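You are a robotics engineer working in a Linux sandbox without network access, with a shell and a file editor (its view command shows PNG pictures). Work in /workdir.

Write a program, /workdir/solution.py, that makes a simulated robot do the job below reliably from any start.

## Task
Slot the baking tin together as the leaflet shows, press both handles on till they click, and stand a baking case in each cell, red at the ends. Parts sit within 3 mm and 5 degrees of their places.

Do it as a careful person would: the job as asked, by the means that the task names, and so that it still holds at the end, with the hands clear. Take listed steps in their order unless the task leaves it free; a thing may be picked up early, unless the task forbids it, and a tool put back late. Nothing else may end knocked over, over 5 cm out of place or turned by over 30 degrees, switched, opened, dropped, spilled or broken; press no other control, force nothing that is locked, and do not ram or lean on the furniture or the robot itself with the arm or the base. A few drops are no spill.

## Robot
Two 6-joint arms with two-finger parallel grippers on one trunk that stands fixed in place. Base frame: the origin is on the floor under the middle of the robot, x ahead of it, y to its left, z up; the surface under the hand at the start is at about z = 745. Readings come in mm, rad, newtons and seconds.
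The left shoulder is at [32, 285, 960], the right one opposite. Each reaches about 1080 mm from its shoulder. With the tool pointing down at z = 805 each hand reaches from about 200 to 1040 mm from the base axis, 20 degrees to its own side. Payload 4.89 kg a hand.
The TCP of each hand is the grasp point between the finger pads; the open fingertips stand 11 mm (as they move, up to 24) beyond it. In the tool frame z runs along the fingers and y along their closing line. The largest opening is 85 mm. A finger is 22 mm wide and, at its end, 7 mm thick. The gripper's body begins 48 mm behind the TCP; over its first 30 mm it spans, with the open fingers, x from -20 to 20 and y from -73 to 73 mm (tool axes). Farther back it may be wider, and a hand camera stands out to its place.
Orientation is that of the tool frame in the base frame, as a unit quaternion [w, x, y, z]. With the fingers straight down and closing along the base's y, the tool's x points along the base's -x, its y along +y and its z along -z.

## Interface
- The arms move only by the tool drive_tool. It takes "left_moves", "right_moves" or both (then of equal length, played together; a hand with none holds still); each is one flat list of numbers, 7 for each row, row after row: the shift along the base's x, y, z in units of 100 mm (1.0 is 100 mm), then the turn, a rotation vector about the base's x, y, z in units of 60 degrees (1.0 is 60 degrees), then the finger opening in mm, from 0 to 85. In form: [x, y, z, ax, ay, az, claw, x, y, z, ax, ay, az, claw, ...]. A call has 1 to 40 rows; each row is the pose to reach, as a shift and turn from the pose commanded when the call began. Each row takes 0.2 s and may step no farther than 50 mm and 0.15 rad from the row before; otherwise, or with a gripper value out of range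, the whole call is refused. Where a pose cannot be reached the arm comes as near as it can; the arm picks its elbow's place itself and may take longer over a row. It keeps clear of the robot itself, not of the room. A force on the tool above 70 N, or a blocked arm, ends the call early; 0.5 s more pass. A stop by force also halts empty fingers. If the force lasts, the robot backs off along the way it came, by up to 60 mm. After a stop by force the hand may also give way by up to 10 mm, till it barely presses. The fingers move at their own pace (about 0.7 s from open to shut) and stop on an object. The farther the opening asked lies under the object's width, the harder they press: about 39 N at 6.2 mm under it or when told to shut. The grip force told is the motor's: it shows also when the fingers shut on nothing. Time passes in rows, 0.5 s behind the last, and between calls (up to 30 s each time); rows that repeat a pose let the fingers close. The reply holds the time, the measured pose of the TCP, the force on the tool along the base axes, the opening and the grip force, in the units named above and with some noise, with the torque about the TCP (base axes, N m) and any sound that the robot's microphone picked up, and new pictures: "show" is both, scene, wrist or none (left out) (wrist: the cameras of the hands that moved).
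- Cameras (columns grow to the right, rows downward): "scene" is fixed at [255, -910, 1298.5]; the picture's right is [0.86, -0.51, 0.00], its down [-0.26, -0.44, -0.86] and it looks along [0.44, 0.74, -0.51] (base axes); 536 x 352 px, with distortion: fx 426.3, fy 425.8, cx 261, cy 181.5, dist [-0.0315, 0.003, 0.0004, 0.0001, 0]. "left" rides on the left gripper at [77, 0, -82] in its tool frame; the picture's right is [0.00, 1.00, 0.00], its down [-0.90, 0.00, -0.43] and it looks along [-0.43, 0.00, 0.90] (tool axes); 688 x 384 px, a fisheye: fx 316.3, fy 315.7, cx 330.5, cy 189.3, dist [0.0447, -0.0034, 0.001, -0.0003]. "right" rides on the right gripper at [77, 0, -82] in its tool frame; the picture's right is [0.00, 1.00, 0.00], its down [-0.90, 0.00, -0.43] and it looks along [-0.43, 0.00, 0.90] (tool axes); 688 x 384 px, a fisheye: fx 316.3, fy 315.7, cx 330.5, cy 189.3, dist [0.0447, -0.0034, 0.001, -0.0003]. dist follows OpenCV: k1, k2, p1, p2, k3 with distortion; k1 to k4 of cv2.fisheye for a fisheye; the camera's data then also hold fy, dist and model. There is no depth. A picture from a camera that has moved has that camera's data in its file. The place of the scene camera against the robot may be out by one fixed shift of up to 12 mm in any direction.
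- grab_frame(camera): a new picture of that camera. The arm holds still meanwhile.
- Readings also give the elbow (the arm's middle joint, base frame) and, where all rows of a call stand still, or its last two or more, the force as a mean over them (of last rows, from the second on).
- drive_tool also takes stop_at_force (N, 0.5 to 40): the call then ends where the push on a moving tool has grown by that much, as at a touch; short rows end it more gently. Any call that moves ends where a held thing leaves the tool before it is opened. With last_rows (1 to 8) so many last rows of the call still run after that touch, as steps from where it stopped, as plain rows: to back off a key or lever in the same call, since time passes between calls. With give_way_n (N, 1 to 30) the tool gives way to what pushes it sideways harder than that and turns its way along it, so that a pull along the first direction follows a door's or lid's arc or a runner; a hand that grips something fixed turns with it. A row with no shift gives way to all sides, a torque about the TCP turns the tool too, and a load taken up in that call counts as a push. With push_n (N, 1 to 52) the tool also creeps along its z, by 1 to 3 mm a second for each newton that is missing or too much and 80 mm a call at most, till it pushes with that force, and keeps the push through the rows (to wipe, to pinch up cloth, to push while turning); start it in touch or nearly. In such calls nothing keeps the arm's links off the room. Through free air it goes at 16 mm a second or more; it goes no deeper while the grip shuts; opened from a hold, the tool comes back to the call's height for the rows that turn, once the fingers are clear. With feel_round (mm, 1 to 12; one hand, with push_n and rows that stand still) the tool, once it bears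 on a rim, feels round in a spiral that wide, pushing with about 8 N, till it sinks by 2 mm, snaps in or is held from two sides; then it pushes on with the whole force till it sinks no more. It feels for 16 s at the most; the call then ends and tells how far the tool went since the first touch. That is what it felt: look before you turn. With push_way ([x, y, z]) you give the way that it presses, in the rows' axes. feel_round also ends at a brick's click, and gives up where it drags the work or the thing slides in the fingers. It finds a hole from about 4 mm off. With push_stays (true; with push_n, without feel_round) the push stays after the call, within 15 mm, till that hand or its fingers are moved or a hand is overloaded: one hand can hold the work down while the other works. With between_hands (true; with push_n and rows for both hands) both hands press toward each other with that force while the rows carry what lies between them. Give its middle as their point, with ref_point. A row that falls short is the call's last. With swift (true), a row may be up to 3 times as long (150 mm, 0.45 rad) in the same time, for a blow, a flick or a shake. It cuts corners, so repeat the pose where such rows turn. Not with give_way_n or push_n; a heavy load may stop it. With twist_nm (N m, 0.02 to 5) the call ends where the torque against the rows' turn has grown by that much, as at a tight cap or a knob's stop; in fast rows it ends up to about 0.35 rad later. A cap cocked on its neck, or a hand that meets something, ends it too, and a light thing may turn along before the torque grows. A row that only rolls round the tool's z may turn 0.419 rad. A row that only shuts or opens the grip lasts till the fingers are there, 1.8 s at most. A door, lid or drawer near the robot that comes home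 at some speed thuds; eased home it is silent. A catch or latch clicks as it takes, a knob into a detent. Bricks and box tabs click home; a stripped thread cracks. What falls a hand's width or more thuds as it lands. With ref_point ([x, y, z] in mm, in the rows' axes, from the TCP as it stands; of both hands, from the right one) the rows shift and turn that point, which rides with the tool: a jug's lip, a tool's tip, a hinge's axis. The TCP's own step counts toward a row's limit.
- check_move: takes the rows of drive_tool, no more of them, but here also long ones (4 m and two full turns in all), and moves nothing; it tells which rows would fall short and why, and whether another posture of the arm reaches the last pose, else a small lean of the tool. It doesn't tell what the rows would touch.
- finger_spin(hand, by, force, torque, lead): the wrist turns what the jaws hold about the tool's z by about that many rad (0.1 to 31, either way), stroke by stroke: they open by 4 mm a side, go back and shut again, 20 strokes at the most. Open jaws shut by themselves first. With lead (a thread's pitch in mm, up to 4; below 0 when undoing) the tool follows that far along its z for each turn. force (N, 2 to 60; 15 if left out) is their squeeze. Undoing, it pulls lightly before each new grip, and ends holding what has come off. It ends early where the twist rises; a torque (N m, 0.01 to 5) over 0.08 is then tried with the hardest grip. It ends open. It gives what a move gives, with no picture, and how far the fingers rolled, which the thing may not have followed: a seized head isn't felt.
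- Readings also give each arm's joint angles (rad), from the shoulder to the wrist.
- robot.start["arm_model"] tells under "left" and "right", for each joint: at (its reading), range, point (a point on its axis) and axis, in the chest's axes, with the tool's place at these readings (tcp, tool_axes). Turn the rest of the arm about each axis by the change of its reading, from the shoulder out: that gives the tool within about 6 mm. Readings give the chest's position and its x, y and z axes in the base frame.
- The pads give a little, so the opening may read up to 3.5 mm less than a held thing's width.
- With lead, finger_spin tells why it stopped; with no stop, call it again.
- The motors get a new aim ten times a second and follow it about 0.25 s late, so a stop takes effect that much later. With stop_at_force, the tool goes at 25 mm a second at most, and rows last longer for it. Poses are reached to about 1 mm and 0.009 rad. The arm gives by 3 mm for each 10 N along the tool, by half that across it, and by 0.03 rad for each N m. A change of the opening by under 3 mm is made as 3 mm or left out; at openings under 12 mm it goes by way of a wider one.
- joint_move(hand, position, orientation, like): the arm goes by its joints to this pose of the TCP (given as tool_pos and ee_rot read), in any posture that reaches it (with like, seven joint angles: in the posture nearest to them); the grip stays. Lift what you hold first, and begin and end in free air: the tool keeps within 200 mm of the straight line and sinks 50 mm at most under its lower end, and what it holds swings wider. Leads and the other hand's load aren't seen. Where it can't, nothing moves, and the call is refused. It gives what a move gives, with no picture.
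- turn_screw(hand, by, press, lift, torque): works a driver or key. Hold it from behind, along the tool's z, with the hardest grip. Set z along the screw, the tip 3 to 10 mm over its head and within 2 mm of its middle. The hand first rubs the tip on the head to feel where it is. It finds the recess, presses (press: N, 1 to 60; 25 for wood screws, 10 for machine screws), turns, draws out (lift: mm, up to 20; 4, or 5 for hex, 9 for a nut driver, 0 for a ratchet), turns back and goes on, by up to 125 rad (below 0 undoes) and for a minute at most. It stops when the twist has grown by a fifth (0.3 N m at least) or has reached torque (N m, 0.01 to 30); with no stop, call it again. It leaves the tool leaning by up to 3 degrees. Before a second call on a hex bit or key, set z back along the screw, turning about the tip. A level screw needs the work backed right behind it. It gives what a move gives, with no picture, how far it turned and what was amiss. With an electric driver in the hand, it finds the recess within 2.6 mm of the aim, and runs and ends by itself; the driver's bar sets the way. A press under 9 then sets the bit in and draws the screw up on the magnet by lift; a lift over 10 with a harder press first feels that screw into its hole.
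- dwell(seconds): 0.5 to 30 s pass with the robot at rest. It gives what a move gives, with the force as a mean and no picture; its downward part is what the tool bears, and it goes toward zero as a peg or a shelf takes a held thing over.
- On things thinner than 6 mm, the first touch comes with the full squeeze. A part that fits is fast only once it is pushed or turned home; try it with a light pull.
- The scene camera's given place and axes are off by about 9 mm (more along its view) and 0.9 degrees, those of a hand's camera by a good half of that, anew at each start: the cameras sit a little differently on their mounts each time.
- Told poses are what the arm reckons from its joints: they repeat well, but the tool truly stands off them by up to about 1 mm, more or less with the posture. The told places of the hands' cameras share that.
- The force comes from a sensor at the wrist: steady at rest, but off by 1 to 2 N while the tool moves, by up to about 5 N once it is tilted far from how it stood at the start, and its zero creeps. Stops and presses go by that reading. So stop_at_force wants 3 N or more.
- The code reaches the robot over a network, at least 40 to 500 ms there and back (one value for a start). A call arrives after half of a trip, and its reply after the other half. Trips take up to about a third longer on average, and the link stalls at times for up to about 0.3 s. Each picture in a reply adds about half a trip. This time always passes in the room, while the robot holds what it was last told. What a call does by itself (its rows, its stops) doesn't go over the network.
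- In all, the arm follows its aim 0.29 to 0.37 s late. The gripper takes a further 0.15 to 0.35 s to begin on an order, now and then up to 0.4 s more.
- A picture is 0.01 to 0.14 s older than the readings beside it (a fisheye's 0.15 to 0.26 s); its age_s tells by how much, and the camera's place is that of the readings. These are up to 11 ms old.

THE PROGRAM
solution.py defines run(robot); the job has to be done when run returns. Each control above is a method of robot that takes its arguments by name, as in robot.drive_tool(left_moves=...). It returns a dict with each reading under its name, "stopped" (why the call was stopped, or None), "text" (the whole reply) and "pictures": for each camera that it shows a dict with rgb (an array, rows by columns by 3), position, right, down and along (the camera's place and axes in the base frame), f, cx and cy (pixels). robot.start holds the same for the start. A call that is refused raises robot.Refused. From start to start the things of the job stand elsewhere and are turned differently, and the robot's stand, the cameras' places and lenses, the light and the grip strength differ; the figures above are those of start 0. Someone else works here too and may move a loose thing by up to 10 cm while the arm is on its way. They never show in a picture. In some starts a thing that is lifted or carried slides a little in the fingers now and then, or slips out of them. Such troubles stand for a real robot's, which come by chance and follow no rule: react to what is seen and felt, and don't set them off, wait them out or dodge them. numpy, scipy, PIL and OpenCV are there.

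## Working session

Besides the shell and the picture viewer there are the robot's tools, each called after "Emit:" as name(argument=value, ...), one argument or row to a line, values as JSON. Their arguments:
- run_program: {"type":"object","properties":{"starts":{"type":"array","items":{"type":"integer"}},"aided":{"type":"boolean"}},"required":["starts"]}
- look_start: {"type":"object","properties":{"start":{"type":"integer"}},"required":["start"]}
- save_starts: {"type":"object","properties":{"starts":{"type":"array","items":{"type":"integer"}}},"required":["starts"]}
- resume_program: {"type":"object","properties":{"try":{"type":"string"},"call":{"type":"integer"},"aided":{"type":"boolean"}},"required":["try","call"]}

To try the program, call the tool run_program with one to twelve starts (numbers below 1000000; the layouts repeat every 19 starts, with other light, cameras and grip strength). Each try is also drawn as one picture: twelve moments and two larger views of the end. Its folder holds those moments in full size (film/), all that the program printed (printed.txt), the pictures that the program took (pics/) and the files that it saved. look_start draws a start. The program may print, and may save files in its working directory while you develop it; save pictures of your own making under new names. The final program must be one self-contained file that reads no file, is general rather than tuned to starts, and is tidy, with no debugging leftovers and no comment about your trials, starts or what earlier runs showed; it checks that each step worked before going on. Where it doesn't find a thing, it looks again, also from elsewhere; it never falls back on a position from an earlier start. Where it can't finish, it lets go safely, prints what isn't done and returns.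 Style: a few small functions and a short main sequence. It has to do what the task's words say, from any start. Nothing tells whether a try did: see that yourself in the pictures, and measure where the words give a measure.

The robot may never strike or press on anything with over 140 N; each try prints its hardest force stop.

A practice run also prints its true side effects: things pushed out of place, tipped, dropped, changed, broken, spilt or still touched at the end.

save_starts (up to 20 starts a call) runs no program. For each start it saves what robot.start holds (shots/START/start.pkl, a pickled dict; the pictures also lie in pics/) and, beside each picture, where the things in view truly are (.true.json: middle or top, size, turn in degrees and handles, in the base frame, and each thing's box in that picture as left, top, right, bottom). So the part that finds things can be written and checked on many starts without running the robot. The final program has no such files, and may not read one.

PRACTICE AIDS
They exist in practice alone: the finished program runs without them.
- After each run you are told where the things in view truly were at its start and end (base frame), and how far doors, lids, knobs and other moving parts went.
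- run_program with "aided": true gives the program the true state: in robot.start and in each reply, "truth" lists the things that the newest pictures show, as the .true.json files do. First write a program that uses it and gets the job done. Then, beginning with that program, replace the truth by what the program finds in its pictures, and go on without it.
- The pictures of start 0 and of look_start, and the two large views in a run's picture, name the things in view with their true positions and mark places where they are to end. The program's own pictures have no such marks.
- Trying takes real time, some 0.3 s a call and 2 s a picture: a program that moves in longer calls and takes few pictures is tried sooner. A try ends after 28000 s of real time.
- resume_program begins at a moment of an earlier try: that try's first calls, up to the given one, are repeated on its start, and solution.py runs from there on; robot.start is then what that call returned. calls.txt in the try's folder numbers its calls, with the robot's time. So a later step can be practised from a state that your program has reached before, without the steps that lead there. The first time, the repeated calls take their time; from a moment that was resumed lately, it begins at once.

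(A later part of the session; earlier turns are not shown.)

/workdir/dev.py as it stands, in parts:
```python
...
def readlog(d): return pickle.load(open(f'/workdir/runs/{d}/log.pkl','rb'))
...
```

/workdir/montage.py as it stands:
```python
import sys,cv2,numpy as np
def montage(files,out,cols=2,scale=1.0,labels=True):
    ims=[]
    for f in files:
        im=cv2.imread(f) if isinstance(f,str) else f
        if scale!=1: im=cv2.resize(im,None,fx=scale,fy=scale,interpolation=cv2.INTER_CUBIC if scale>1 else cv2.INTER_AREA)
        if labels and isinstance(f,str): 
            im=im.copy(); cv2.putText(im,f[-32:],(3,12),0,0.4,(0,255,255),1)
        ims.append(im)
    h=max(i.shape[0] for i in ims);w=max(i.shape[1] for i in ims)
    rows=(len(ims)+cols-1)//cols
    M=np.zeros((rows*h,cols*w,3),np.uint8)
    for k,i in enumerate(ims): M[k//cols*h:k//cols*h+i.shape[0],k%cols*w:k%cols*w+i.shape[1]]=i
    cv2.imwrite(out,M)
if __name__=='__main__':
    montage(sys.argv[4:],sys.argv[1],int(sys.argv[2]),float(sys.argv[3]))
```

```bash
cd /workdir; cat src/a_head.py src/d_hands.py src/e_bench.py
```

```text
"""Slot the divided baking tin together, press its handles on and fill its cells.

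Every part is found by fitting a model of its edges to pictures from the hand cameras.
Lengths are in mm, poses are 4 x 4 matrices in the base frame unless a name says otherwise.
"""
from contextlib import suppress
from copy import copy
from dataclasses import dataclass, replace
from functools import reduce

import cv2
import numpy as np
from scipy.optimize import least_squares
from scipy.spatial.transform import Rotation

inv, norm = np.linalg.inv, np.linalg.norm


class Trouble(Exception):
    """A step that did not work: what went wrong and, if a part got away, the pose it was last known in."""


class Hopeless(Exception):
    """Trouble that trying again will not mend."""


# ---------------------------------------------------------------- poses

def shift(x=0.0, y=0.0, z=0.0):
    pose = np.eye(4)
    pose[:3, 3] = x, y, z
    return pose


def turn(axis, degrees):
    pose = np.eye(4)
    pose[:3, :3] = Rotation.from_euler(axis, degrees, degrees=True).as_matrix()
    return pose


def nudged(poses, steps):
    """Poses moved by steps: a shift and a rotation vector about their own origins, in base axes."""
    steps = np.asarray(steps, float)
    out = np.array(np.broadcast_to(poses, steps.shape[:-1] + (4, 4)))
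    out[..., :3, :3] = Rotation.from_rotvec(steps[..., 3:]).as_matrix() @ out[..., :3, :3]
    out[..., :3, 3] += steps[..., :3]
    return out


def step_between(a, b):
    """The step that takes pose a to pose b."""
    return np.r_[b[:3, 3] - a[:3, 3], Rotation.from_matrix(b[:3, :3] @ a[:3, :3].T).as_rotvec()]


def carry(pose, points):
    return np.asarray(points, float) @ pose[:3, :3].T + pose[:3, 3]


def heading(pose):
    return np.degrees(np.arctan2(pose[1, 0], pose[0, 0]))


def lean(pose):
    return np.degrees(np.arccos(np.clip(pose[2, 2], -1, 1)))


def upright(pose):
    return shift(*pose[:3, 3]) @ turn("z", heading(pose))


def grid(*axes):
    return np.stack(np.meshgrid(*axes, indexing="ij"), -1).reshape(-1, len(axes)).astype(float)


# ---------------------------------------------------------------- the hands

DOWN = turn("y", 180)
OPEN = 85.0
CLEAR = 88.0    # nothing that is worked with stands this high over the table
ARM, WRIST = 810.0, (100.0, 133.0, 245.0)    # the arm's usable length; the wrist's offsets ahead, aside and to the TCP


def pointing(yaw=0.0, tilt=0.0):
    """The tool's orientation: fingers down, tipped away from the camera's side by tilt, turned by yaw."""
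    return turn("z", yaw) @ turn("y", -tilt) @ DOWN


def swing_of(tool):
    """The rotation vector that tips the fingers from straight down to the tool's direction."""
    axis = np.cross((0, 0, -1), tool[:3, 2])
    return axis / (norm(axis) + 1e-12) * np.arctan2(norm(axis), -tool[2, 2])


def yaw_of(tool):
    """How far the tool is turned from having its camera on the robot's side."""
    return heading(nudged(tool, np.r_[0, 0, 0, -swing_of(tool)]) @ DOWN)


class Hand:
    """One arm with its gripper and camera. Both hands share one dict of the latest readings."""

    def __init__(self, robot, side, readings):
        self.robot, self.side, self.readings = robot, side, readings
        self.sign, self.claw, self.white = 1 if side == "left" else -1, OPEN, (-0.04, 0.0)
        picture = robot.start["pictures"][side]
        told = shift(*picture["position"])
        told[:3, :3] = Rotation.from_matrix(np.c_[picture["right"], picture["down"], picture["along"]]).as_matrix()
        self.aim, self.camera = self.pose, inv(self.pose) @ told
        self.shoulder = carry(shift(*readings["chest position"]), robot.start["arm_model"][side]["point"][0])
        self.load = self.held = None    # the part in the fingers and its pose there
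        self.refuge = None    # the tool's pose for putting that part down, if it is not held from its top
        self.sounds = ""

    @property
    def pose(self):
        pose = shift(*self.readings[self.side + "_tool_pos"])
        pose[:3, :3] = Rotation.from_quat(np.roll(self.readings[self.side + "_ee_rot"], -1)).as_matrix()
        return pose

    @property
    def gap(self):
        return self.readings[self.side + "_finger_gap"]

    @property
    def holding(self):
        return self.gap > self.claw + 1.3 and self.readings[self.side + "_gripper_force"] > 2

    def stretch(self, tool):
        """The arm's heading for that pose of the tool, and how far the pose lies beyond its reach (below 0: within)."""
        x, y, z = carry(tool, (0, 0, -WRIST[2])) - self.shoulder
        out = np.sqrt(max(x * x + y * y - WRIST[1] ** 2, 1))
        ahead = np.arctan2(y, x) + self.sign * np.arctan2(WRIST[1], out)
        pitch = np.arctan2(tool[:2, 2] @ (np.cos(ahead), np.sin(ahead)), -tool[2, 2])
        return ahead, out - WRIST[0] * np.cos(pitch) - np.sqrt(ARM ** 2 - (z - WRIST[0] * np.sin(pitch)) ** 2)

    def within_reach(self, tool):
        ahead, excess = self.stretch(tool)
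        return shift(*-max(excess, 0) * np.array([np.cos(ahead), np.sin(ahead)])) @ tool

    def strain(self, point):
        """How unfit the arm is for work at that point; 0 if it reaches there with ease."""
        excess = self.stretch(shift(*point[:2], point[2] + 90) @ DOWN)[1]
        return max(excess + 35, 0) + 10 * max(excess + 10, 0)

    def path(self, start, end, pace):
        """Evenly spaced poses up to end, kept within reach, that turn the wrist the way round that its joint allows."""
        ends = []
        for tool in (start, end):
            ahead = self.stretch(tool)[0]
            yaw = ahead + (np.radians(yaw_of(tool)) - ahead + np.pi) % (2 * np.pi) - np.pi
            ends.append(np.r_[tool[:3, 3], swing_of(tool), yaw])
        moved, swung, turned = map(norm, np.split(ends[1] - ends[0], (3, 6)))
        count = int(max((moved + 250 * swung) / pace, (swung + turned) / min(0.14, pace / 150))) + 1
        rows = np.linspace(*ends, count + 1)[1:]
        return [self.within_reach(nudged(pointing(np.degrees(row[6])), row[:6])) for row in rows]

    def drive(self, poses, **options):
        """Play the poses as rows and keep track of the pose commanded; gives the reason for a stop, if any."""
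        for first in range(0, len(poses), 40):
            part = poses[first:first + 40]
            steps = [step_between(self.aim, pose) / np.repeat((100, np.pi / 3), 3) for pose in part]
            options[self.side + "_moves"] = [float(value) for step in steps for value in (*step, self.claw)]
            try:
                reply = self.robot.drive_tool(**options)
            except self.robot.Refused as refusal:
                raise Trouble(str(refusal)) from None
            self.readings.update(reply)
            self.sounds += reply.get("heard") or ""
            stopped, miss = reply["stopped"], step_between(part[-1], self.pose)
            arrived = not stopped and "out of reach" not in reply["text"]
            self.aim = nudged(part[-1], miss / 5 * (norm(miss[:3]) < 2)) if arrived else self.pose
            if self.load and (not self.holding or "left the tool" in (stopped or "")):
                lost, self.load = self.load, None
                raise Trouble(f"the {lost.name} slipped out of the fingers", self.pose @ self.held)
            if not arrived:
                return stopped
        return None

    def go(self, *targets, pace=40.0):
        """Move through free air and come to rest."""
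        poses = [self.aim]
        for target in targets:
            poses += self.path(poses[-1], target, pace)
        stopped = self.drive(poses[1:] + poses[-1:] * 2)
        if stopped:
            raise Trouble(stopped)

    def travel(self, target, height):
        """Go up to at least that height, across and down to the target."""
        ends = [self.aim.copy(), target.copy()]
        for end in ends:
            end[2, 3] = max(end[2, 3], height)
        self.go(*ends, target, pace=30.0 if self.load else 40.0)

    def arrive(self, target, height):
        """Travel to the target and make sure of being there."""
        for over in (height, 0):
            self.travel(target, over)
            miss = step_between(target, self.pose)
            if norm(miss[:3]) < 2 and norm(miss[3:]) < 0.03:
                return
            self.aim = self.pose
        raise Trouble(f"the {self.side} hand cannot reach {target[:3, 3].round()}")

    def feel(self, target, force, pace=2.0):
        """Creep towards the target until the tool meets that force; gives the distance left."""
        self.drive(self.path(self.aim, target, pace), stop_at_force=force)
        return norm(step_between(self.pose, target)[:3])

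    def grip(self, claw):
        self.claw, self.load = claw, None
        self.drive([self.aim] * 3)

    def screens(self):
        """What the hand's load hides from the camera."""
        return [(self.pose @ self.held, self.load.boxes)] if self.load else []

    def picture(self):
        picture = self.robot.grab_frame(camera=self.side)["pictures"][self.side]
        return View(picture, self.pose, self.camera, self.gap, self.white)

    def look(self, point, distance, yaw, tilt, height):
        """A picture with the point in its middle, or as near to that as the arm reaches."""
        tool = pointing(yaw, tilt)
        lens = tool @ self.camera
        self.travel(shift(*(point - lens[:3, 3] - distance * lens[:3, 2])) @ tool, height)
        return self.picture()

    def look_round(self, point, twist=0):
        """Pictures of the point from four sides."""
        self.claw = OPEN
        return [self.look(point, distance, yaw + twist, tilt, 0)
                for distance, yaw, tilt in ((310, 0, 15), (290, 80, -5), (330, 0, -25), (290, -80, -5))]

    def withdraw(self, height):
        """Draw the tool back along its fingers and then up, until it is at that height."""
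        if self.aim[2, 3] < height - 1:
            back = self.aim @ shift(z=-min(30, height - self.aim[2, 3]))
            self.go(back, shift(z=height - back[2, 3]) @ back, pace=10)

    def park(self):
        home = shift(430, 560 * self.sign, 1040) @ DOWN
        if norm(step_between(home, self.pose)) > 5:
            self.go(self.aim @ shift(z=-60), pace=15)
            self.arrive(home, 1000)
# ---------------------------------------------------------------- what stands where

def facing(yaw, period=180):
    """The equivalent heading nearest to straight ahead."""
    return (yaw + period / 2) % period - period / 2


def overview(hand):
    """Pictures of this hand's half of the table."""
    hand.claw, tool, views = OPEN, pointing(-90 * hand.sign, -20), []
    for x, y in ((650, 500), (520, 380), (660, 250), (520, 120), (660, -20)):
        hand.travel(shift(*((x, y * hand.sign, 1150) - (tool @ hand.camera)[:3, 3])) @ tool, 1040)
        views.append(hand.picture())
    return views


def calibrate(hand):
    """Find how the camera sits on the tool, from the fingers and from views round the tin's base; gives the base's pose."""
    for _ in range(3):
        found = find(overview(hand), BASE, [np.eye(4)], [TABLE], 6)
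        if not found or found[0][1] < 0.42:
            continue
        base, camera = found[0][0], hand.camera
        views = hand.look_round(carry(base, (0, 0, 13)))
        poses = [fit([view], BASE, [upright(base)], UPRIGHT)[0] for view in views]
        seeds = [shift(*offset) for offset in grid(*[range(-12, 13, 4)] * 3)]
        for _ in range(2):
            fingers, _ = fit([View(v.picture, np.eye(4), camera, None, v.white) for v in views], FINGERS, seeds, FREE)
            poses = [refine([view], BASE, pose, FREE)[0] for view, pose in zip(views, poses)]
            camera, base, miss = fitted_camera(views, poses, inv(camera) @ fingers)
            views = [View(v.picture, v.tool, camera, v.gap, v.white) for v in views]
            poses, seeds = [base] * len(views), [np.eye(4)]
        shares = [refine([view], BASE, base, FLAT)[1] for view in views]
        note("calibrated", hand.side, ps(base), miss, np.array(shares))
        if miss < 0.5 and min(shares) > 0.4:
            tints = np.concatenate([sample(np.dstack((*v.tints(), v.clear)), v.project(carry(base, BASE.body))) for v in views])
            hand.camera, hand.white = camera, hand.white + np.median(tints[(tints[:, 2] < 5.45) & (tints[:, 3] > 0.9), :2], 0)
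            return base
    raise Trouble("the tin's base was not found")


def seeds_at(model, pose):
    """Poses from which to start fitting a part that was seen roughly there."""
    if model in PLATES:
        return [pose @ shift(x) for x in (-8, 0, 8)]
    axes = pose[:2, :3] if model in CASES else pose[:2, :1]
    x, y = axes[:, norm(axes, axis=0).argmax()]
    spot = shift(*middle(model, pose)) @ turn("z", np.degrees(np.arctan2(y, x)))
    tips = [turn("x", angle) @ shift(*-model.boxes[0].mean(0)) for angle in (0, 22, 88)]
    offsets = grid((-7, 0, 7), (-7, 0, 7), (-7, 0, 7))
    return [pose] + [spot @ shift(*offset) @ twin @ tip for offset in offsets for twin in twins(model) for tip in tips]


def overlap(one, other):
    """Whether two sightings, each (model, pose), take up the same room."""
    return any((abs(carry(inv(a[1]), middle(*b)) - a[0].boxes[0].mean(0)) < np.ptp(a[0].boxes[0], axis=0) / 2 + 7).all()
               for a, b in ((one, other), (other, one)))


class Bench:
    """The hands, the tin as built so far, and where loose parts were seen."""

    def __init__(self, robot):
        readings = dict(robot.start)
        self.hands = [Hand(robot, side, readings) for side in ("left", "right")]
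        self.busy, self.pose = self.hands[0], shift(z=TABLE)
        self.built = {}    # the steps that are done
        self.loose = []    # sightings of parts, each (model, pose)
        self.trail = []    # the poses in which a part that got away was last known
        self.astray = []    # the pose of a case that was just seen to stand off its place
        self.failed = []    # the tool's poses at the grasps that failed on the present part
        self.rack = self.slot = None    # the poses of the rack, and of the slot that the last plate came from
        self.boards = []    # points on the rack and on the tray

    def set_up(self):
        """Calibrate both cameras on the tin's base, then find the boards and what stands on them."""
        first, second = (calibrate(self.use(hand)) for hand in self.hands)
        self.pose = shift(z=(first[2, 3] - second[2, 3]) / 2) @ second
        for _ in range(3):
            if self.find_boards(self.survey()):
                return
        raise Trouble("the rack of plates was not found")

    def find_boards(self, views):
        """Find the rack with its plates and, beyond the tin, the tray with its cases; tells whether the rack is seen."""
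        self.rack, level = None, self.table + BOARD
        plates, plan = self.sightings(views, PLATES, lying=False), edge_plan(views, level)
        for _, self.rack in footprints(plan, RACK, 3, level):
            self.loose = [seen for seen in plates if self.racked(*seen)]
            if len(self.loose) > 4:
                trays = [pose for _, pose in footprints(plan, TRAY, 4, level) if self.beyond(pose)]
                self.boards = [carry(self.rack, RACK_TOPS)] + [carry(tray, TRAY_TOP) for tray in trays[:1]]
                self.slot = self.loose[0][1]
                self.loose += [seen for seen in self.sightings(views, CASES) if self.beyond(seen[1])]
                note("rack", ps(self.rack), [ps(tray) for tray in trays], len(self.loose))
                return True
        return False

    @property
    def table(self):
        return self.pose[2, 3]

    @property
    def tin(self):
        return reduce(lambda model, step: joined(model, *step), self.built.values(), BASE)

    def other(self, hand):
        return self.hands[hand is self.hands[0]]

    def use(self, hand):
        self.other(hand).park()
        self.busy = hand
        return hand

    def hand_for(self, part, place):
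        """The hand on the part's side, unless the other reaches the part and its place much more easily."""
        points = part[:3, 3], (self.pose @ place)[:3, 3]
        return self.use(min(self.hands, key=lambda hand: norm(points[0] - hand.shoulder) + 4 * max(map(hand.strain, points))))

    def covers(self, point):
        return (abs(carry(inv(self.pose), point)[:2]) < (136, 78)).all()

    def beyond(self, pose):
        """Whether that pose lies well beyond the tin's middle, as seen from the rack."""
        return norm((pose - self.rack)[:2, 3]) > norm((self.pose - self.rack)[:2, 3]) + 100

    def racked(self, model, pose):
        """Whether this is a plate that stands in a slot of the rack."""
        return model in PLATES and lean(pose) < 6 and (abs(carry(inv(self.rack), pose[:3, 3])) < (RACK[0] / 2, 35, 7)).all()

    def spare(self):
        """A spot on the rack's bare board, and which way from there the tin lies."""
        side = np.sign(self.pose[1, 3] - self.rack[1, 3])
        return self.rack @ shift(-80, 88 * side), side

    def settled(self, model, pose):
        """The pose made to rest truly on what the part nearly rests on."""
        levels = self.table + np.array([SEAT] if self.covers(middle(model, pose)) else [0, BOARD])
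        rested = upright(pose) if lean(pose) < (5 if model in CASES else 3) else pose
        drop = min(lowest(model, rested) - levels, key=abs)
        return shift(z=-drop) @ rested if abs(drop) < (5 if model in CASES else 3 * (rested is not pose)) else pose

    def height(self, hand):
        """The TCP's height at which the hand and its load pass over everything."""
        points = carry(hand.held, hand.load.edges[:, 0]) if hand.load else np.zeros((1, 3))
        return self.table + CLEAR + max(24, points[:, 2].max(), -(points @ hand.aim[2, :3]).min())

    def survey(self):
        """Pictures of the whole table."""
        return [view for hand in self.hands for view in overview(self.use(hand))]

    def sightings(self, views, models, lying=True):
        """Where the views show parts of these kinds, each as (model, pose), likeliest first."""
        found, kept, ways = [], [], 2 if lying else 1
        for model in models:
            rests, lifts = [np.eye(4), turn("x", 86 if model in CASES else 90)][:ways], np.array([BOARD, 0][:ways])
            bonus = 0.1 * (model in (LONG_WALL, LONG_DIVIDER))    # a short plate also fits on a piece of a long one
            found += [(share + bonus, model, pose) for pose, share in find(views, model, rests, self.table + lifts, 20)
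                      if share > 0.42 and self.may_lie(model, pose)]
            for view in views:
                view.maps.clear()
        centre = np.median([pose[:3, 3] for share, _, pose in found if share > 0.6] or [self.pose[:3, 3]], 0)
        for share, model, pose in sorted(found, key=lambda item: norm(item[2][:3, 3] - centre) / 1000 - item[0]):
            if not any(overlap((model, pose), seen) for seen in kept):
                kept.append((model, pose))
                note("  seen", model.name, ps(pose), share)
        return kept

    def may_lie(self, model, pose):
        """Whether a part could rest like that on the table or a board; pale ones are not sought back at the leaflet."""
        steady = lean(pose) < 35 or abs(lean(pose) - 88) < 16
        near = self.rack is None or abs(middle(model, pose)[0] - self.rack[0, 3]) < (330 if model in (RED_CASE, HANDLE) else 205)
        return steady and near and -5 < lowest(model, pose) - self.table < 28 and not self.covers(middle(model, pose))

    def close_views(self, hand, model, pose):
        """A picture from either side of a part."""
        hand.claw = OPEN
        yaw = 0 if model in CASES else facing(heading(pose))
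        spot = shift(*middle(model, pose)) @ turn("z", yaw)
        return [hand.look(carry(spot, (0, y, 0)), 235, yaw, 0, self.height(hand)) for y in (-45, 45)]

    def inspect(self, hand, model, pose):
        """Look closely at a sighting and its neighbours; gives the true poses of the parts of that kind."""
        views = self.close_views(hand, model, pose)
        close = [seen for seen in self.loose if seen[1] is pose
                 or model not in PLATES and norm(middle(*seen) - middle(model, pose)) < 100]
        self.loose = [seen for seen in self.loose if not any(seen is other for other in close)]
        found = []
        for kind, rough in close:
            exact, share = loose_fit(views, kind, seeds_at(kind, rough))
            note("  close", kind.name, ps(exact), share)
            if share > 0.5 and self.may_lie(kind, exact) and not any(overlap((kind, exact), seen) for seen in found):
                found.append((kind, exact))
        self.loose = found + [seen for seen in self.loose if not any(overlap(seen, other) for other in found)]
        return [exact for kind, exact in found if kind is model]

    def retrace(self, hand, model, twist):
        """Look from all sides where a part got away; gives its pose in a list, which is empty if it is not seen."""
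        point, tin = np.r_[middle(model, self.trail[-1])[:2], self.table], self.tin
        views = [view.without(tin, self.pose) for view in hand.look_round(point + (0, 0, 20), twist)]
        screens = [(self.pose, tin.boxes)]
        for known in self.trail:
            pose, share = loose_fit(views, model, [known], screens)
            note("  trail", ps(pose), share)
            centre = middle(model, pose)
            if share > 0.55 and norm(centre - middle(model, known)) < 15 and norm((centre - point)[:2]) < 30:
                return [pose]
        return [pose for pose, _ in find_fallen(views, model, point, screens)
                if not any(norm(middle(*seen) - middle(model, pose)) < 20 for seen in self.loose)][:1]

    def obstacles(self, pose):
        """Points on everything known, save the part at that pose."""
        things = [seen for seen in self.loose if seen[1] is not pose] + [(self.tin, self.pose)]
        table = (*pose[:2, 3], self.table) + grid(range(-160, 161, 12), range(-160, 161, 12), [-3])
        return np.concatenate([carry(at, model.edges[:, 0]) for model, at in things]
                              + [table, carry(self.pose, FLOOR_TOP), *self.boards])

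    def watch_tin(self, hand, stand):
        """Measure the tin's pose from the tool pose stand (in the tin's frame), following it if it has been moved."""
        tin = self.tin
        for _ in range(4):
            hand.travel(self.pose @ stand, self.height(hand))
            view, before = hand.picture(), self.pose
            seeds = [before, search([view], tin, [before], FLAT, (3, 1.5, 1))[0]]
            self.pose, share = max((refine([view], tin, seed, FLAT, hand.screens()) for seed in seeds), key=lambda f: f[1])
            note("  tin", ps(self.pose), share)
            if share < 0.45:
                views = [hand.look(before[:3, 3] + (-30, y, 0), 380, 0, 0, self.height(hand)) for y in (-50, 50)]
                steps = grid(range(-120, 121, 8), range(-120, 121, 8), [0], [0], [0], np.radians(range(-60, 61, 4)))
                self.pose, share = fit(views, tin, nudged(before, steps), FLAT, hand.screens())
                note("  tin sought", ps(self.pose), share)
                self.pose = self.pose if share > 0.4 else before
            elif norm(self.pose[:3, 3] - before[:3, 3]) < 10:
                return
        raise Trouble("the tin was not found")
```

```bash
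cd /workdir; cut -c1-260 runs/021_start61/notes.txt | head -120
```

```text
 20 calibrated left (667.1 -9.0 744.2 y80.4 l0.0) 0.16 [0.75 0.71 0.65 0.75]
 40 calibrated right (667.2 -9.5 743.2 y80.4 l0.0) 0.17 [0.72 0.69 0.66 0.7 ]
 64   seen long wall (692.5 295.7 756.1 y90.1 l0.0) 0.88
 64   seen long divider (732.1 295.6 754.9 y-90.0 l0.0) 0.83
 64   seen long wall (770.8 295.7 755.2 y90.0 l0.0) 0.86
 64   seen short divider (653.7 295.0 756.3 y90.0 l0.0) 0.81
 64   seen short divider (614.8 294.8 756.3 y89.9 l0.0) 0.73
 64   seen short wall (575.9 295.7 756.3 y89.9 l0.0) 0.75
 64   seen short divider (536.9 296.3 755.7 y-89.8 l0.0) 0.73
 64   seen short wall (497.7 296.0 754.4 y-90.2 l0.0) 0.62
 64   seen short wall (853.0 -26.6 743.8 y89.3 l0.0) 0.56
 64   seen red baking case (599.5 -300.7 752.8 y-145.4 l0.0) 0.71
 64   seen red baking case (514.1 -390.7 753.7 y-90.8 l0.0) 0.7
 64   seen red baking case (759.9 -235.6 751.7 y179.8 l0.0) 0.76
 64   seen red baking case (506.7 -172.6 750.5 y-21.3 l16.8) 0.71
 64   seen cream baking case (591.6 -390.7 753.2 y1.4 l1.3) 0.65
 64   seen cream baking case (676.6 -235.3 754.3 y-87.1 l1.7) 0.64
 64   seen cream baking case (591.5 -219.6 754.7 y-92.2 l0.0) 0.59
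 64   seen cream baking case (493.9 -312.5 752.1 y-71.6 l1.9) 0.6
 64 rack (633.0 294.0 753.7 y0.4 l0.0) ['(639.0 -309.0 753.7 y0.2 l0.0)', '(597.0 -477.0 753.7 y0.2 l0.0)'] 16
 64 long wall [  0. -62.   4.] 150.7
 70   close long wall (693.1 295.0 754.5 y90.0 l0.0) 0.71
 70   cost 4.5 left 13.31
 72   pick (693.1 295.0 753.7 y90.0 l0.0) again (693.4 295.3 753.7 y89.9 l0.0) 0.77 top [-0.    0.   47.95] 90
 76   grip 0.36 2.6 40.6 [-0.2, -1.0, 0.6]
 79   tin (667.1 -8.5 743.7 y80.3 l0.0) 0.8
 81   dipped 0.2 [0.0, 0.1, -1.2]
 82   level [-0.3, -1.7, -1.0] [0.07, 0.02, 0.03]
 83   lowered -0.06 [ 0.45  0.35 -0.1 ] [-0.2, -0.8, 1.2]
 84   let go 16.8 0.1
 89   seated [-0.01 -0.26  0.56  0.    0.   -0.05] 0.8 0.74
 89 long wall [ 0. 62.  4.] 250.0
 93   close long wall (770.9 294.7 753.5 y90.0 l0.0) 0.75
 93   cost 4.5 left 12.51
 95   pick (770.9 294.7 753.7 y90.0 l0.0) again (770.8 294.8 753.7 y89.9 l0.0) 0.78 top [-0.    0.   47.95] -90
 99   grip 0.71 2.6 39.8 [0.1, -1.0, 0.8]
100 TROUBLE the long wall slipped out of the fingers [770.4 294.  858.3]
100 long wall [ 0. 62.  4.] 275.7
108   trail (770.7 294.8 754.7 y90.0 l0.0) 0.76
108   cost 4.5 left 13.3
110   pick (770.7 294.8 753.7 y90.0 l0.0) again (770.7 295.2 753.7 y90.0 l0.0) 0.77 top [-0.    0.   47.95] 90
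114   grip 0.63 2.6 40.3 [-0.3, -1.0, 0.3]
117   tin (667.8 -8.8 743.7 y80.4 l0.0) 0.8
119   dipped 5.29 [0.2, -0.4, -0.8]
119 TROUBLE the long wall does not find its groove [607.3   3.7 844.4]
119 long wall [ 0. 62.  4.] 328.4
123   let go 16.8 0.1
132   trail (788.1 290.6 786.8 y89.7 l7.4) 0.37
132   fallen (788.0 295.7 771.4 y89.9 l123.3) [806.41 295.66 759.33] 0.64 0.99 35.08
132   fallen (825.3 145.2 790.2 y89.8 l163.5) [831.46 145.94 769.12] 0.53 0.97 160.64
132   fallen (732.2 280.8 798.7 y-90.0 l174.7) [730.16 280.79 776.79] 0.76 0.3 43.53
132   fallen (905.3 281.7 787.7 y-1.8 l171.4) [901.98 281.6  765.93] 0.26 0.89 131.32
132   cost 74.16 left 4.99
134   pick (788.0 295.7 771.4 y89.9 l123.3) again (788.8 295.4 771.4 y90.0 l123.3) 0.71 side [-51.01  17.62  20.66] 90
137 TROUBLE the left hand cannot reach [845. 245. 837.] [836.9 245.2 836.9]
137 long wall [ 0. 62.  4.] 406.8
146   trail (787.1 282.2 797.1 y87.4 l18.6) 0.33
146   fallen (788.6 295.6 770.7 y89.9 l123.6) [806.89 295.53 758.52] 0.64 0.99 35.56
146   fallen (855.4 175.1 747.8 y87.0 l77.0) [876.83 174.06 752.71] 0.61 0.92 160.41
146   fallen (732.3 279.7 796.9 y89.9 l174.4) [730.24 280.19 774.97] 0.72 0.32 43.65
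146   fallen (982.1 281.4 752.1 y177.9 l1.9) [981.43 281.7  774.08] 0.23 0.87 210.51
146   cost 81.55 left 3.81
148   pick (788.6 295.6 770.7 y89.9 l123.6) again (788.6 295.8 770.7 y90.0 l123.6) 0.76 side [50.99 17.6  20.67] 90
152   grip 2.78 0.0 32.4 [-1.6, 0.5, 0.1]
153 TROUBLE the fingers missed the long wall [817.4 346.9 777.3]
153 long wall [ 0. 62.  4.] 480.8
162   trail (790.5 296.0 766.2 y90.0 l0.4) 0.29
162   trail (805.6 295.3 749.9 y89.9 l93.7) 0.82
162   fallen (805.7 295.2 746.7 y89.9 l89.9) [827.75 295.18 746.75] 0.91 0.98 20.83
162   fallen (854.9 175.4 748.2 y87.1 l83.5) [876.74 174.31 750.69] 0.61 0.9 140.03
162   fallen (792.4 278.1 753.7 y90.1 l87.0) [814.4  278.14 754.85] 0.43 0.83 19.08
162   fallen (732.3 290.2 798.4 y90.0 l167.3) [727.45 290.21 776.94] 0.68 0.27 79.66
162   cost 76.6 left 0.9
165   dragged [ -0.2 -90. ] [828.  205.2 771.2] [0.0, 2.6, 6.9]
165 TROUBLE the long wall had to be slid clear [828.  205.2 771.2]
165 long wall [ 0. 62.  4.] 557.4
174   trail (792.4 296.2 766.0 y89.8 l123.6) 0.27
174   trail (807.4 209.5 745.9 y90.3 l89.9) 0.91
174   cost 38.85 left 6.85
176   pick (807.4 209.5 745.9 y90.3 l89.9) again (807.3 209.4 745.9 y90.2 l89.9) 0.9 side [-76.49  20.48  22.02] -90
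180 TROUBLE something is in the way of the fingers at the long wall [830.1 133.1 784.1]
180 long wall [ 0. 62.  4.] 597.9
189   trail (807.5 209.6 746.3 y90.3 l89.9) 0.91
189   cost 41.4 left 7.28
191   pick (807.5 209.6 746.3 y90.3 l89.9) again (807.7 209.4 746.3 y90.2 l89.9) 0.9 side [-89.24  20.48  22.02] -90
194 TROUBLE something is in the way of the fingers at the long wall [829.6 120.4 782.4]
194 long wall [ 0. 62.  4.] 635.0
203   trail (808.0 209.3 746.2 y90.3 l89.9) 0.82
203   cost 43.95 left 7.13
206   dragged [  0.49 -90.  ] [831.5 120.4 771.1] [0.3, 3.1, 7.9]
206 TROUBLE the long wall had to be slid clear [831.5 120.4 771.1]
206 long wall [ 0. 62.  4.] 682.5
215   trail (810.7 183.2 745.7 y89.7 l89.9) 0.7
215   trail (810.4 125.4 745.9 y89.8 l89.9) 0.87
215   cost 26.1 left 6.87
217   pick (810.4 125.4 745.9 y89.8 l89.9) again (810.8 125.9 745.9 y89.9 l89.9) 0.87 side [-12.74  20.48  22.02] 90
221 TROUBLE something is in the way of the fingers at the long wall [832.7 112.5 786.1]
221 long wall [ 0. 62.  4.] 726.6
230   trail (810.6 125.4 746.1 y89.8 l89.9) 0.89
230   cost 26.1 left 7.05
232   pick (810.6 125.4 746.1 y89.8 l89.9) again (810.4 125.8 746.1 y89.9 l89.9) 0.89 side [12.76 20.48 22.02] 90
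235 TROUBLE something is in the way of the fingers at the long wall [832.9 138.6 782. ]
235 long wall [ 0. 62.  4.] 767.5
244   trail (810.6 125.5 745.4 y89.9 l89.9) 0.86
244   cost 28.66 left 6.39
247   dragged [-21.23 -21.19] [813.1 105.  771.1] [2.2, 1.2, 6.5]
247 TROUBLE the long wall had to be slid clear [813.1 105.  771.1]
247 long wall [ 0. 62.  4.] 813.7
256   trail (792.3 121.4 745.0 y89.9 l89.9) 0.6
256   trail (792.1 105.4 745.7 y89.9 l89.9) 0.87
256   cost 28.66 left 6.72
258   pick (792.1 105.4 745.7 y89.9 l89.9) again (792.1 105.9 745.7 y89.8 l89.9) 0.92 side [25.51 20.48 22.02] 90
263   grip -1.02 43.9 43.6 [-0.6, 0.4, 3.8]
265   in hand [-0.16 -0.01 -0.32  0.18 -1.13 -0.19] 0.84
271   handover 25.22 25.38 [-44.     0.    47.95] 23.14 [ 0.    0.03 -0.03  0.    0.    0.  ] 0.68
274   grip 0.25 2.6 40.1 [1.8, 1.8, -0.5]
279   tin (667.4 -8.9 743.7 y80.2 l0.0) 0.78
281   dipped 0.51 [0.2, 0.5, 0.0]
282   level [0.8, 0.9, -0.8] [-0.17, 0.06, 0.02]
283   lowered -0.62 [-0.13 -0.66 -0.69] [0.0, 0.8, -0.2]
```

```bash
cd /workdir; cat tmp/show.py; python3 tmp/show.py 021_start61 112 124 | cut -c1-300; python3 tmp/show.py 021_start61 176 181 | cut -c1-300;  python3 tmp/show.py 021_start61 217 222 | cut -c1-300; python3 tmp/show.py 021_start61 258 264 | cut -c1-300
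```

```text
exec(open('/workdir/dev.py').read())
L=readlog(sys.argv[1]); a,b=int(sys.argv[2]),int(sys.argv[3])
for i in range(a,min(b+1,len(L))):
    n,kw,r=L[i]
    h='left' if 'left_moves' in kw or kw.get('camera')=='left' else 'right'
    if n=='grab_frame': print(i,n,h); continue
    rows=len(kw.get(h+'_moves',[]))//7
    print(i,n,h,rows,{k:v for k,v in kw.items() if 'moves' not in k},'t%.1f'%r['time'],np.array(r[h+'_tool_pos']),'gap',r[h+'_finger_gap'],r[h+'_gripper_force'],'F',r[h+'_contact_force'],'T',r[h+'_wrist_torque'],r['stopped'] or '',[l for l in r['text'].splitlines() if 'heard' in l] or '')
112 drive_tool left 5 {} t308.6 [770.6 295.3 843.3] gap 20.8 0.0 F [-0.6, -0.5, 0.5] T [0.07, -0.1, -0.02]  
113 drive_tool left 14 {'stop_at_force': 5} t312.3 [771.1 295.1 801.2] gap 20.8 0.1 F [-0.5, -0.8, 0.5] T [0.11, -0.08, 0.01]  
114 drive_tool left 3 {} t314.4 [771.1 295.1 801.3] gap 2.6 40.3 F [-0.3, -1.0, 0.3] T [0.16, -0.04, 0.03]  
115 drive_tool left 11 {} t317.6 [770.9 295.  879.1] gap 2.6 39.9 F [-0.3, -0.5, -1.3] T [0.07, -0.05, -0.01]  
116 drive_tool left 17 {} t321.9 [599.  -37.2 879.6] gap 2.6 39.9 F [0.3, 0.0, -0.4] T [0.01, 0.05, -0.01]  
117 grab_frame left
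118 drive_tool left 7 {} t324.8 [606.6   3.2 866. ] gap 2.6 39.6 F [0.3, -0.6, -0.5] T [0.08, 0.03, -0.01]  
119 drive_tool left 14 {'stop_at_force': 5} t328.4 [607.3   3.7 844.4] gap 2.6 39.3 F [0.2, -0.4, -0.8] T [0.06, 0.02, 0.0] stopped in row 14 (left hand): the force on the tool changed by as much as was asked; the commanded pose now lies on the row's line, as far along as the tool got 
120 drive_tool left 8 {} t330.9 [607.5   6.4 890.1] gap 2.6 39.7 F [0.2, 0.2, -1.6] T [-0.05, 0.01, -0.01]  
121 drive_tool left 16 {} t335.1 [770.1 294.6 861. ] gap 2.6 39.9 F [0.3, 0.3, -0.5] T [-0.05, 0.03, 0.01]  
122 drive_tool left 38 {'stop_at_force': 5} t339.2 [771.3 294.6 835. ] gap 2.6 39.7 F [0.1, -0.6, 0.5] T [0.13, -0.05, -0.01] stopped in row 17 (left hand): the force on the tool changed by as much as was asked; the commanded pose now lies on the row's line, as far along as the tool got 
123 drive_tool left 4 {} t341.3 [770.4 293.9 835. ] gap 16.8 0.1 F [-0.3, -0.4, 0.2] T [0.05, -0.06, 0.0]  
124 drive_tool left 6 {} t343.4 [769.8 294.6 855.8] gap 16.8 0.1 F [-0.6, -0.3, 0.1] T [0.05, -0.08, -0.04]  
176 grab_frame left
177 drive_tool left 3 {} t588.8 [853.9 132.7 840.2] gap 51.2 0.0 F [0.1, -0.7, 0.7] T [0.12, 0.03, -0.01]  
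178 drive_tool left 5 {} t590.7 [829.1 132.5 840.5] gap 51.2 0.2 F [0.6, -0.8, 0.1] T [0.12, 0.1, -0.01]  
179 drive_tool left 5 {} t592.6 [830.  133.2 843.5] gap 51.2 0.0 F [0.3, -0.2, -0.3] T [0.06, 0.06, -0.01]  
180 drive_tool left 28 {'stop_at_force': 5} t597.9 [830.1 133.1 784.1] gap 51.2 0.1 F [-0.4, -0.2, -0.1] T [0.04, -0.05, -0.01] stopped in row 23 (left hand): the force on the tool changed by as much as was asked; the commanded pose now lies on the row's line, as far along as the tool got 
181 drive_tool left 10 {} t600.9 [829.2 133.1 855.8] gap 51.2 0.1 F [0.2, -0.3, 0.4] T [0.06, 0.05, -0.01]  
217 grab_frame left
218 drive_tool left 3 {} t717.6 [806.1 111.7 840.1] gap 51.2 0.0 F [-0.6, -0.1, 0.2] T [0.02, -0.06, 0.01]  
219 drive_tool left 5 {} t719.5 [831.7 112.2 840. ] gap 51.2 0.1 F [-0.2, -0.2, -0.4] T [0.02, -0.01, 0.0]  
220 drive_tool left 5 {} t721.4 [833.3 113.  843.7] gap 51.2 0.1 F [0.3, 0.0, -0.3] T [-0.01, 0.04, -0.02]  
221 drive_tool left 28 {'stop_at_force': 5} t726.6 [832.7 112.5 786.1] gap 51.2 0.1 F [-0.9, -0.3, 0.3] T [0.04, -0.14, -0.01] stopped in row 22 (left hand): the force on the tool changed by as much as was asked; the commanded pose now lies on the row's line, as far along as the tool got 
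222 drive_tool left 10 {} t729.5 [832.6 112.6 855.6] gap 51.2 0.0 F [0.7, -0.6, -0.6] T [0.1, 0.09, 0.0]  
258 grab_frame left
259 drive_tool left 3 {} t848.8 [787.6 129.8 839.5] gap 50.8 0.1 F [-0.3, -0.1, 1.1] T [0.02, -0.02, 0.01]  
260 drive_tool left 5 {} t850.8 [812.5 130.9 840.1] gap 50.8 0.0 F [-0.4, -0.6, 0.1] T [0.1, -0.03, 0.0]  
261 drive_tool left 5 {} t852.7 [814.5 131.  843.4] gap 50.8 0.1 F [-0.7, -0.3, 0.0] T [0.04, -0.1, -0.01]  
262 drive_tool left 28 {'stop_at_force': 5} t859.2 [814.1 130.9 765.2] gap 50.8 0.2 F [-0.3, 0.2, 2.4] T [0.0, -0.01, 0.01] stopped in row 28 (left hand): the force on the tool changed by as much as was asked; the commanded pose now lies on the row's line, as far along as the tool got 
263 drive_tool left 3 {} t861.1 [814.3 130.8 766.4] gap 43.9 43.6 F [-0.6, 0.4, 3.8] T [-0.05, 0.0, -0.01]  
264 drive_tool left 12 {} t864.5 [814.4 130.8 854.7] gap 43.9 44.2 F [0.1, -0.5, -1.0] T [0.1, 0.03, -0.01]  
```

```bash
cd /workdir; grep -h "worked\|pushed" runs/021_start*/notes.txt | cut -c1-200 | head -80; cat tmp/hook_bias.py
```

```text
176   pushed 19.91 [-0.69 -0.28 19.9 ] [-4.0, 0.8, 1.6]
178   worked 1.5 0 0.16
200   pushed 21.76 [ 0.35 -0.22 21.76] [0.4, -0.3, 1.1]
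202   worked 1.5 0 21.66
204   worked -1.5 0 -0.01
226   pushed 21.52 [ 0.14 -0.31 21.51] [-0.3, -0.4, 1.9]
228   worked 1.5 0 -0.36
250   pushed 22.06 [ 0.4   0.02 22.05] [-0.3, -0.3, 1.0]
252   worked 1.5 0 21.66
254   worked -1.5 0 21.86
256   worked 3 0 21.86
258   worked -3 0 -0.03
355   pushed -0.2 [-0.75 -0.96 -0.3 ] [-1.6, -6.3, 14.6]
377   pushed 0.33 [1.49 0.12 0.2 ] [5.4, -1.1, 13.1]
399   pushed 21.4 [ 0.23  0.07 21.4 ] [-0.2, -0.4, 0.5]
401   worked 1.5 0 -0.19
423   pushed 21.89 [-0.08  0.66 21.89] [0.5, -1.0, 1.8]
425   worked 1.5 0 21.6
427   worked -1.5 0 21.59
429   worked 3 0 21.7
431   worked -3 0 0.1
176   pushed 21.31 [ 0.58  0.13 21.3 ] [-0.8, 1.3, 2.1]
178   worked 1.5 0 0.02
200   pushed -0.36 [ 0.75 -0.07 -0.4 ] [1.5, 2.4, 13.8]
222   pushed 21.79 [ 0.31 -0.08 21.79] [-0.4, 0.7, 2.0]
224   worked 1.5 0 0.03
246   pushed 22.0 [ 0.55  0.19 22.  ] [-0.7, 0.7, 1.7]
248   worked 1.5 0 22.11
250   worked -1.5 0 22.1
252   worked 3 0 21.8
254   worked -3 0 0.31
176   pushed 20.41 [-0.66 -0.18 20.4 ] [-0.5, 0.0, 0.2]
178   worked 1.5 0 -0.08
200   pushed 21.81 [ 0.33 -0.26 21.8 ] [-0.5, -0.7, 1.0]
202   worked 1.5 0 21.8
204   worked -1.5 0 0.18
226   pushed 21.81 [ 0.13 -0.15 21.81] [0.6, -0.5, 0.3]
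228   worked 1.5 0 0.12
250   pushed 21.73 [ 0.11 -0.72 21.72] [-0.3, -0.3, 0.9]
252   worked 1.5 0 21.43
254   worked -1.5 0 20.17
256   worked 3 0 21.54
258   worked -3 0 19.62
260   worked 0 1 21.44
262   worked 0 -1 21.34

# ---- DEV: practise dividers that are off lengthwise
_slot, _N = slot_in, [0]
def slot_in(hand, goal):
    if hand.load in (LONG_DIVIDER, SHORT_DIVIDER) and _N[0] < 4:
        x = (2.0, -2.6, 3.2, -3.8)[_N[0]] * (1 if hand.robot.start['pictures']['left']['f'] * 10 % 2 < 1 else -1); _N[0] += 1
        note('FORCED bias', x); goal = goal @ shift(x)
    _slot(hand, goal)
```

```bash
cd /workdir; ls runs/021_start61/pics | sed -n 1,80p | tr '\n' ' '; ls runs/021_start61/film; sed -n 215,225p runs/021_start61/calls.txt | cut -c1-200
```

```text
000_left.json 000_left.png 000_right.json 000_right.png 000_scene.json 000_scene.png 005_left.json 005_left.png 008_left.json 008_left.png 010_left.json 010_left.png 013_left.json 013_left.png 015_left.json 015_left.png 018_left.json 018_left.png 020_left.json 020_left.png 023_left.json 023_left.png 026_left.json 026_left.png 032_right.json 032_right.png 034_right.json 034_right.png 037_right.json 037_right.png 039_right.json 039_right.png 042_right.json 042_right.png 045_right.json 045_right.png 047_right.json 047_right.png 050_right.json 050_right.png 053_right.json 053_right.png 059_left.json 059_left.png 061_left.json 061_left.png 064_left.json 064_left.png 066_left.json 066_left.png 069_left.json 069_left.png 074_right.json 074_right.png 077_right.json 077_right.png 079_right.json 079_right.png 081_right.json 081_right.png 084_right.json 084_right.png 089_left.json 089_left.png 092_left.json 092_left.png 094_left.json 094_left.png 103_left.json 103_left.png 113_left.json 113_left.png 115_left.json 115_left.png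 118_left.json 118_left.png 120_left.json 120_left.png 122_left.json 122_left.png 00_0s.png
01_61s.png
02_103s.png
03_193s.png
04_304s.png
05_467s.png
06_758s.png
07_991s.png
08_1229s.png
09_1546s.png
10_1806s.png
11_2113s.png
215 706.5 s grab_frame
216 715.0 s drive_tool
217 715.3 s grab_frame
218 717.6 s drive_tool
219 719.5 s drive_tool
220 721.4 s drive_tool
221 726.6 s drive_tool
222 729.5 s drive_tool
223 734.6 s drive_tool
224 734.9 s grab_frame
225 739.4 s drive_tool
```

View /workdir/runs/021_start61/film.png

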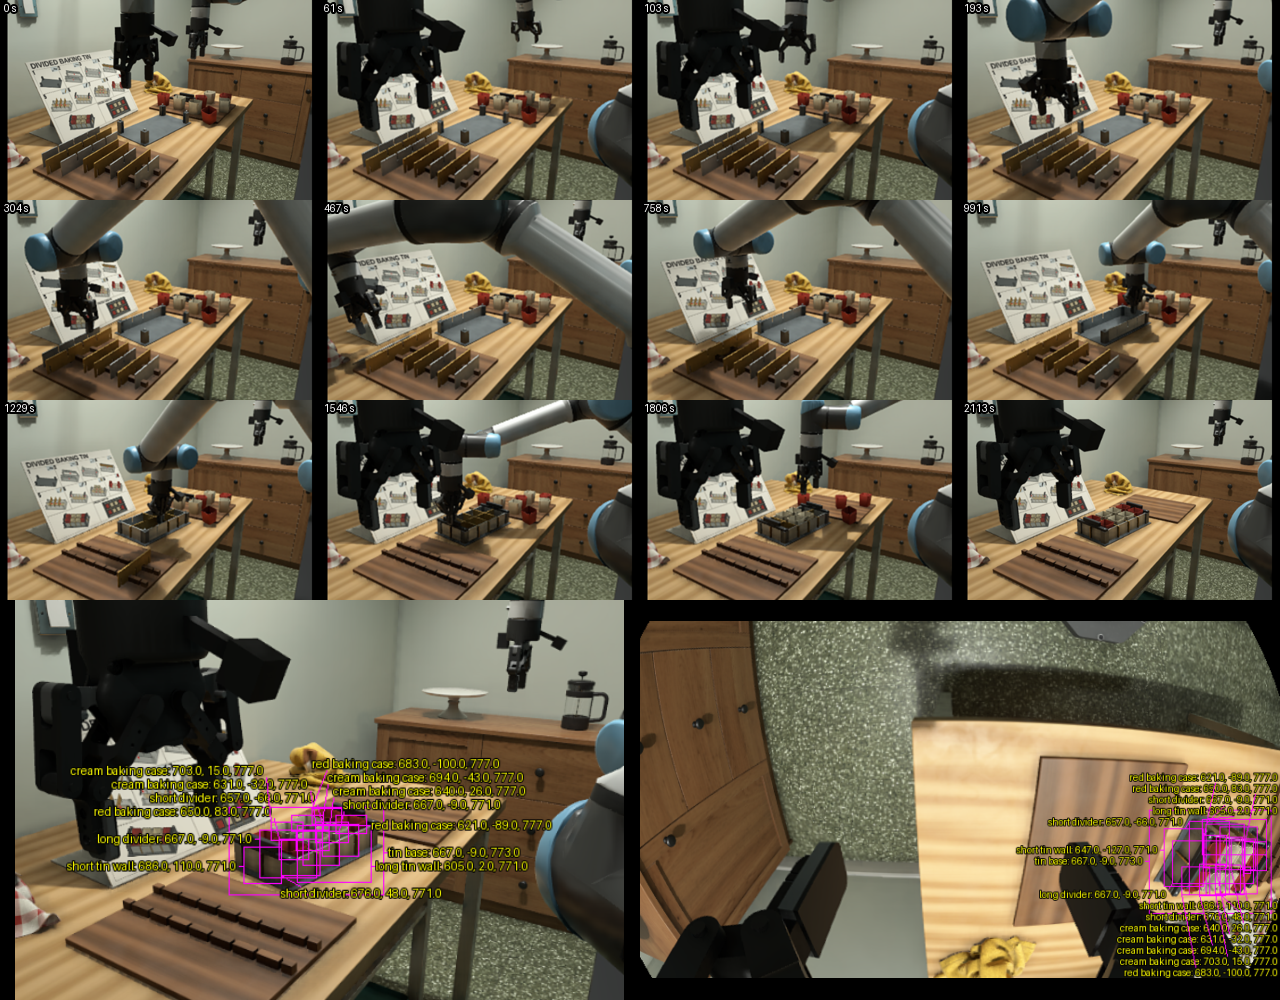

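```bash
cd /workdir; cat dev.py | head -60; python3 - <<'P'
exec(open('/workdir/dev.py').read())
L=readlog('021_start61')
import cv2
ims=[]
for i in (79,117,126,128):
    n,kw,r=L[i]
    print(i,n)
    if n=='grab_frame':
        p=r['pictures'][kw['camera']]
        rgb=p['rgb']
        print(type(rgb), getattr(rgb,'shape',None))
P
```

```text
import pickle,glob,json,time,sys
sys.path.insert(0,"/workdir")
for _f in sorted(glob.glob('/workdir/src/[a-c]_*.py')): exec(compile(open(_f).read(),_f,'exec'))
from montage import montage
np.set_printoptions(precision=2,suppress=True,linewidth=160)
def mountof(v): return nudged(np.eye(4),v)
def toolpose(r,h):
    T=shift(*r[h+'_tool_pos']); q=r[h+'_ee_rot']; T[:3,:3]=Rotation.from_quat([*q[1:],q[0]]).as_matrix(); return T
CAM=shift(77,0,-82); CAM[:3,:3]=Rotation.from_matrix(np.c_[[0,1,0],[-.903,0,-.43],[-.43,0,.903]]).as_matrix()
def fileview(path,mount=np.eye(4),gap=85,white=(-.04,0)):
    p=json.load(open(path[:-4]+'.json')); p['rgb']=cv2.imread(path)[:,:,::-1].copy()
    T=shift(*p['position']); T[:3,:3]=Rotation.from_matrix(np.c_[p['right'],p['down'],p['along']]).as_matrix()
    return View(p,T@inv(CAM),CAM@mount,gap,white)
def draw(view,items,scale=2,crop=None,g=.7):
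    im=(255*(view.picture['rgb'][:,:,::-1]/255.)**g*(0.75+.25*view.clear[...,None])).astype(np.uint8)
    im=cv2.resize(im,None,fx=scale,fy=scale,interpolation=cv2.INTER_CUBIC); allp=[]
    for k,(m,pose) in enumerate(items):
        eye=carry(inv(pose),view.pose[:3,3]); e=m.edges
        e=e[in_sight(e,eye[None])[0]]; e=e[e[:,6].any(1)|~hidden(eye,e[:,0],m.boxes)]
        uv=(view.project(carry(pose,e[:,0]))+.5)*scale-.5; allp.append(uv)
        for u,v in uv: cv2.circle(im,(int(u*16),int(v*16)),10,[(0,255,0),(255,0,255),(255,255,0),(0,128,255)][k%4],-1,cv2.LINE_8,4)
    if crop:
        c=np.concatenate(allp); c=((c.min(0)+c.max(0))/2).astype(int); w,h=crop
        x=np.clip(c[0]-w//2,0,im.shape[1]-w);y=np.clip(c[1]-h//2,0,im.shape[0]-h); im=im[y:y+h,x:x+w]
    return im
def ps(p): return '(%.2f %.2f %.2f | yaw %.2f lean %.2f)'%(*p[:3,3],heading(p),lean(p))
M0={'right':mountof([-1.32,3.69,0.23,-0.0061,0.0021,-0.0068]),'left':mountof([1.04,3.22,5.30,-0.0098,0.0078,0.0045])}
def truth(s):
    T={}
    for c in ['scene','left','right']:
        for t in json.load(open(f'/workdir/shots/{s%19}/pics/000_{c}.true.json'))['things']: T[(t['name'],tuple(t['centre']))]=t
    return list(T.values())
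def toldpose(p):
    T=shift(*p['position']); T[:3,:3]=Rotation.from_matrix(np.c_[p['right'],p['down'],p['along']]).as_matrix(); return T
def logviews(log,tag,h,cam=None,white=(-.04,0)):
    return [View(P[h],toolpose(r,h),CAM if cam is None else cam,r[h+'_finger_gap'],white) for t,P,r in log if t==tag and h in P]
def readlog(d): return pickle.load(open(f'/workdir/runs/{d}/log.pkl','rb'))
def pics(L):
    "list of (call index, side, picture, last reading)"
    out=[]; last=L[0][2]
    for i,(n,kw,r) in enumerate(L):
        if 'left_tool_pos' in r: last=r
        if i: out+=[(i,h,p,last) for h,p in (r.get('pictures') or {}).items()]
    return out
def surveyed(s,h):
    d=pickle.load(open(f'/workdir/runs/007_start{s}/survey.pkl','rb'))[h]
    return [View(p,t,d['camera'],g,d['white']) for p,t,g in d['views']], shift(z=.9)@d['base']
SURVEYS=[0,1,2,3,5,6,8,10,11,13,14,15]
def runviews(run,idx,L=None):
    L=L or readlog(run); cal=pickle.load(open(f'/workdir/runs/{run}/cal.pkl','rb')); out=[]
    for i,h,p,r in pics(L):
        if i in idx: out.append(View(p,toolpose(r,h),cal[h][0],r[h+'_finger_gap'],cal[h][1]))
    return out
def note(*a): pass
79 grab_frame
<class 'numpy.ndarray'> (384, 688, 3)
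117 grab_frame
<class 'numpy.ndarray'> (384, 688, 3)
126 grab_frame
<class 'numpy.ndarray'> (384, 688, 3)
128 grab_frame
<class 'numpy.ndarray'> (384, 688, 3)
```

```bash
cd /workdir; python3 - <<'P'
exec(open('/workdir/dev.py').read())
L=readlog('021_start61')
ims=[]
for i in (79,117,126,128):
    n,kw,r=L[i]
    rgb=r['pictures'][kw['camera']]['rgb']
    ims.append((255*(rgb[:,:,::-1]/255.)**.7).astype(np.uint8))
cv2.imwrite('tmp/v61.png',np.vstack([np.hstack(ims[:2]),np.hstack(ims[2:])]))
P
```

```text
(no output)
```

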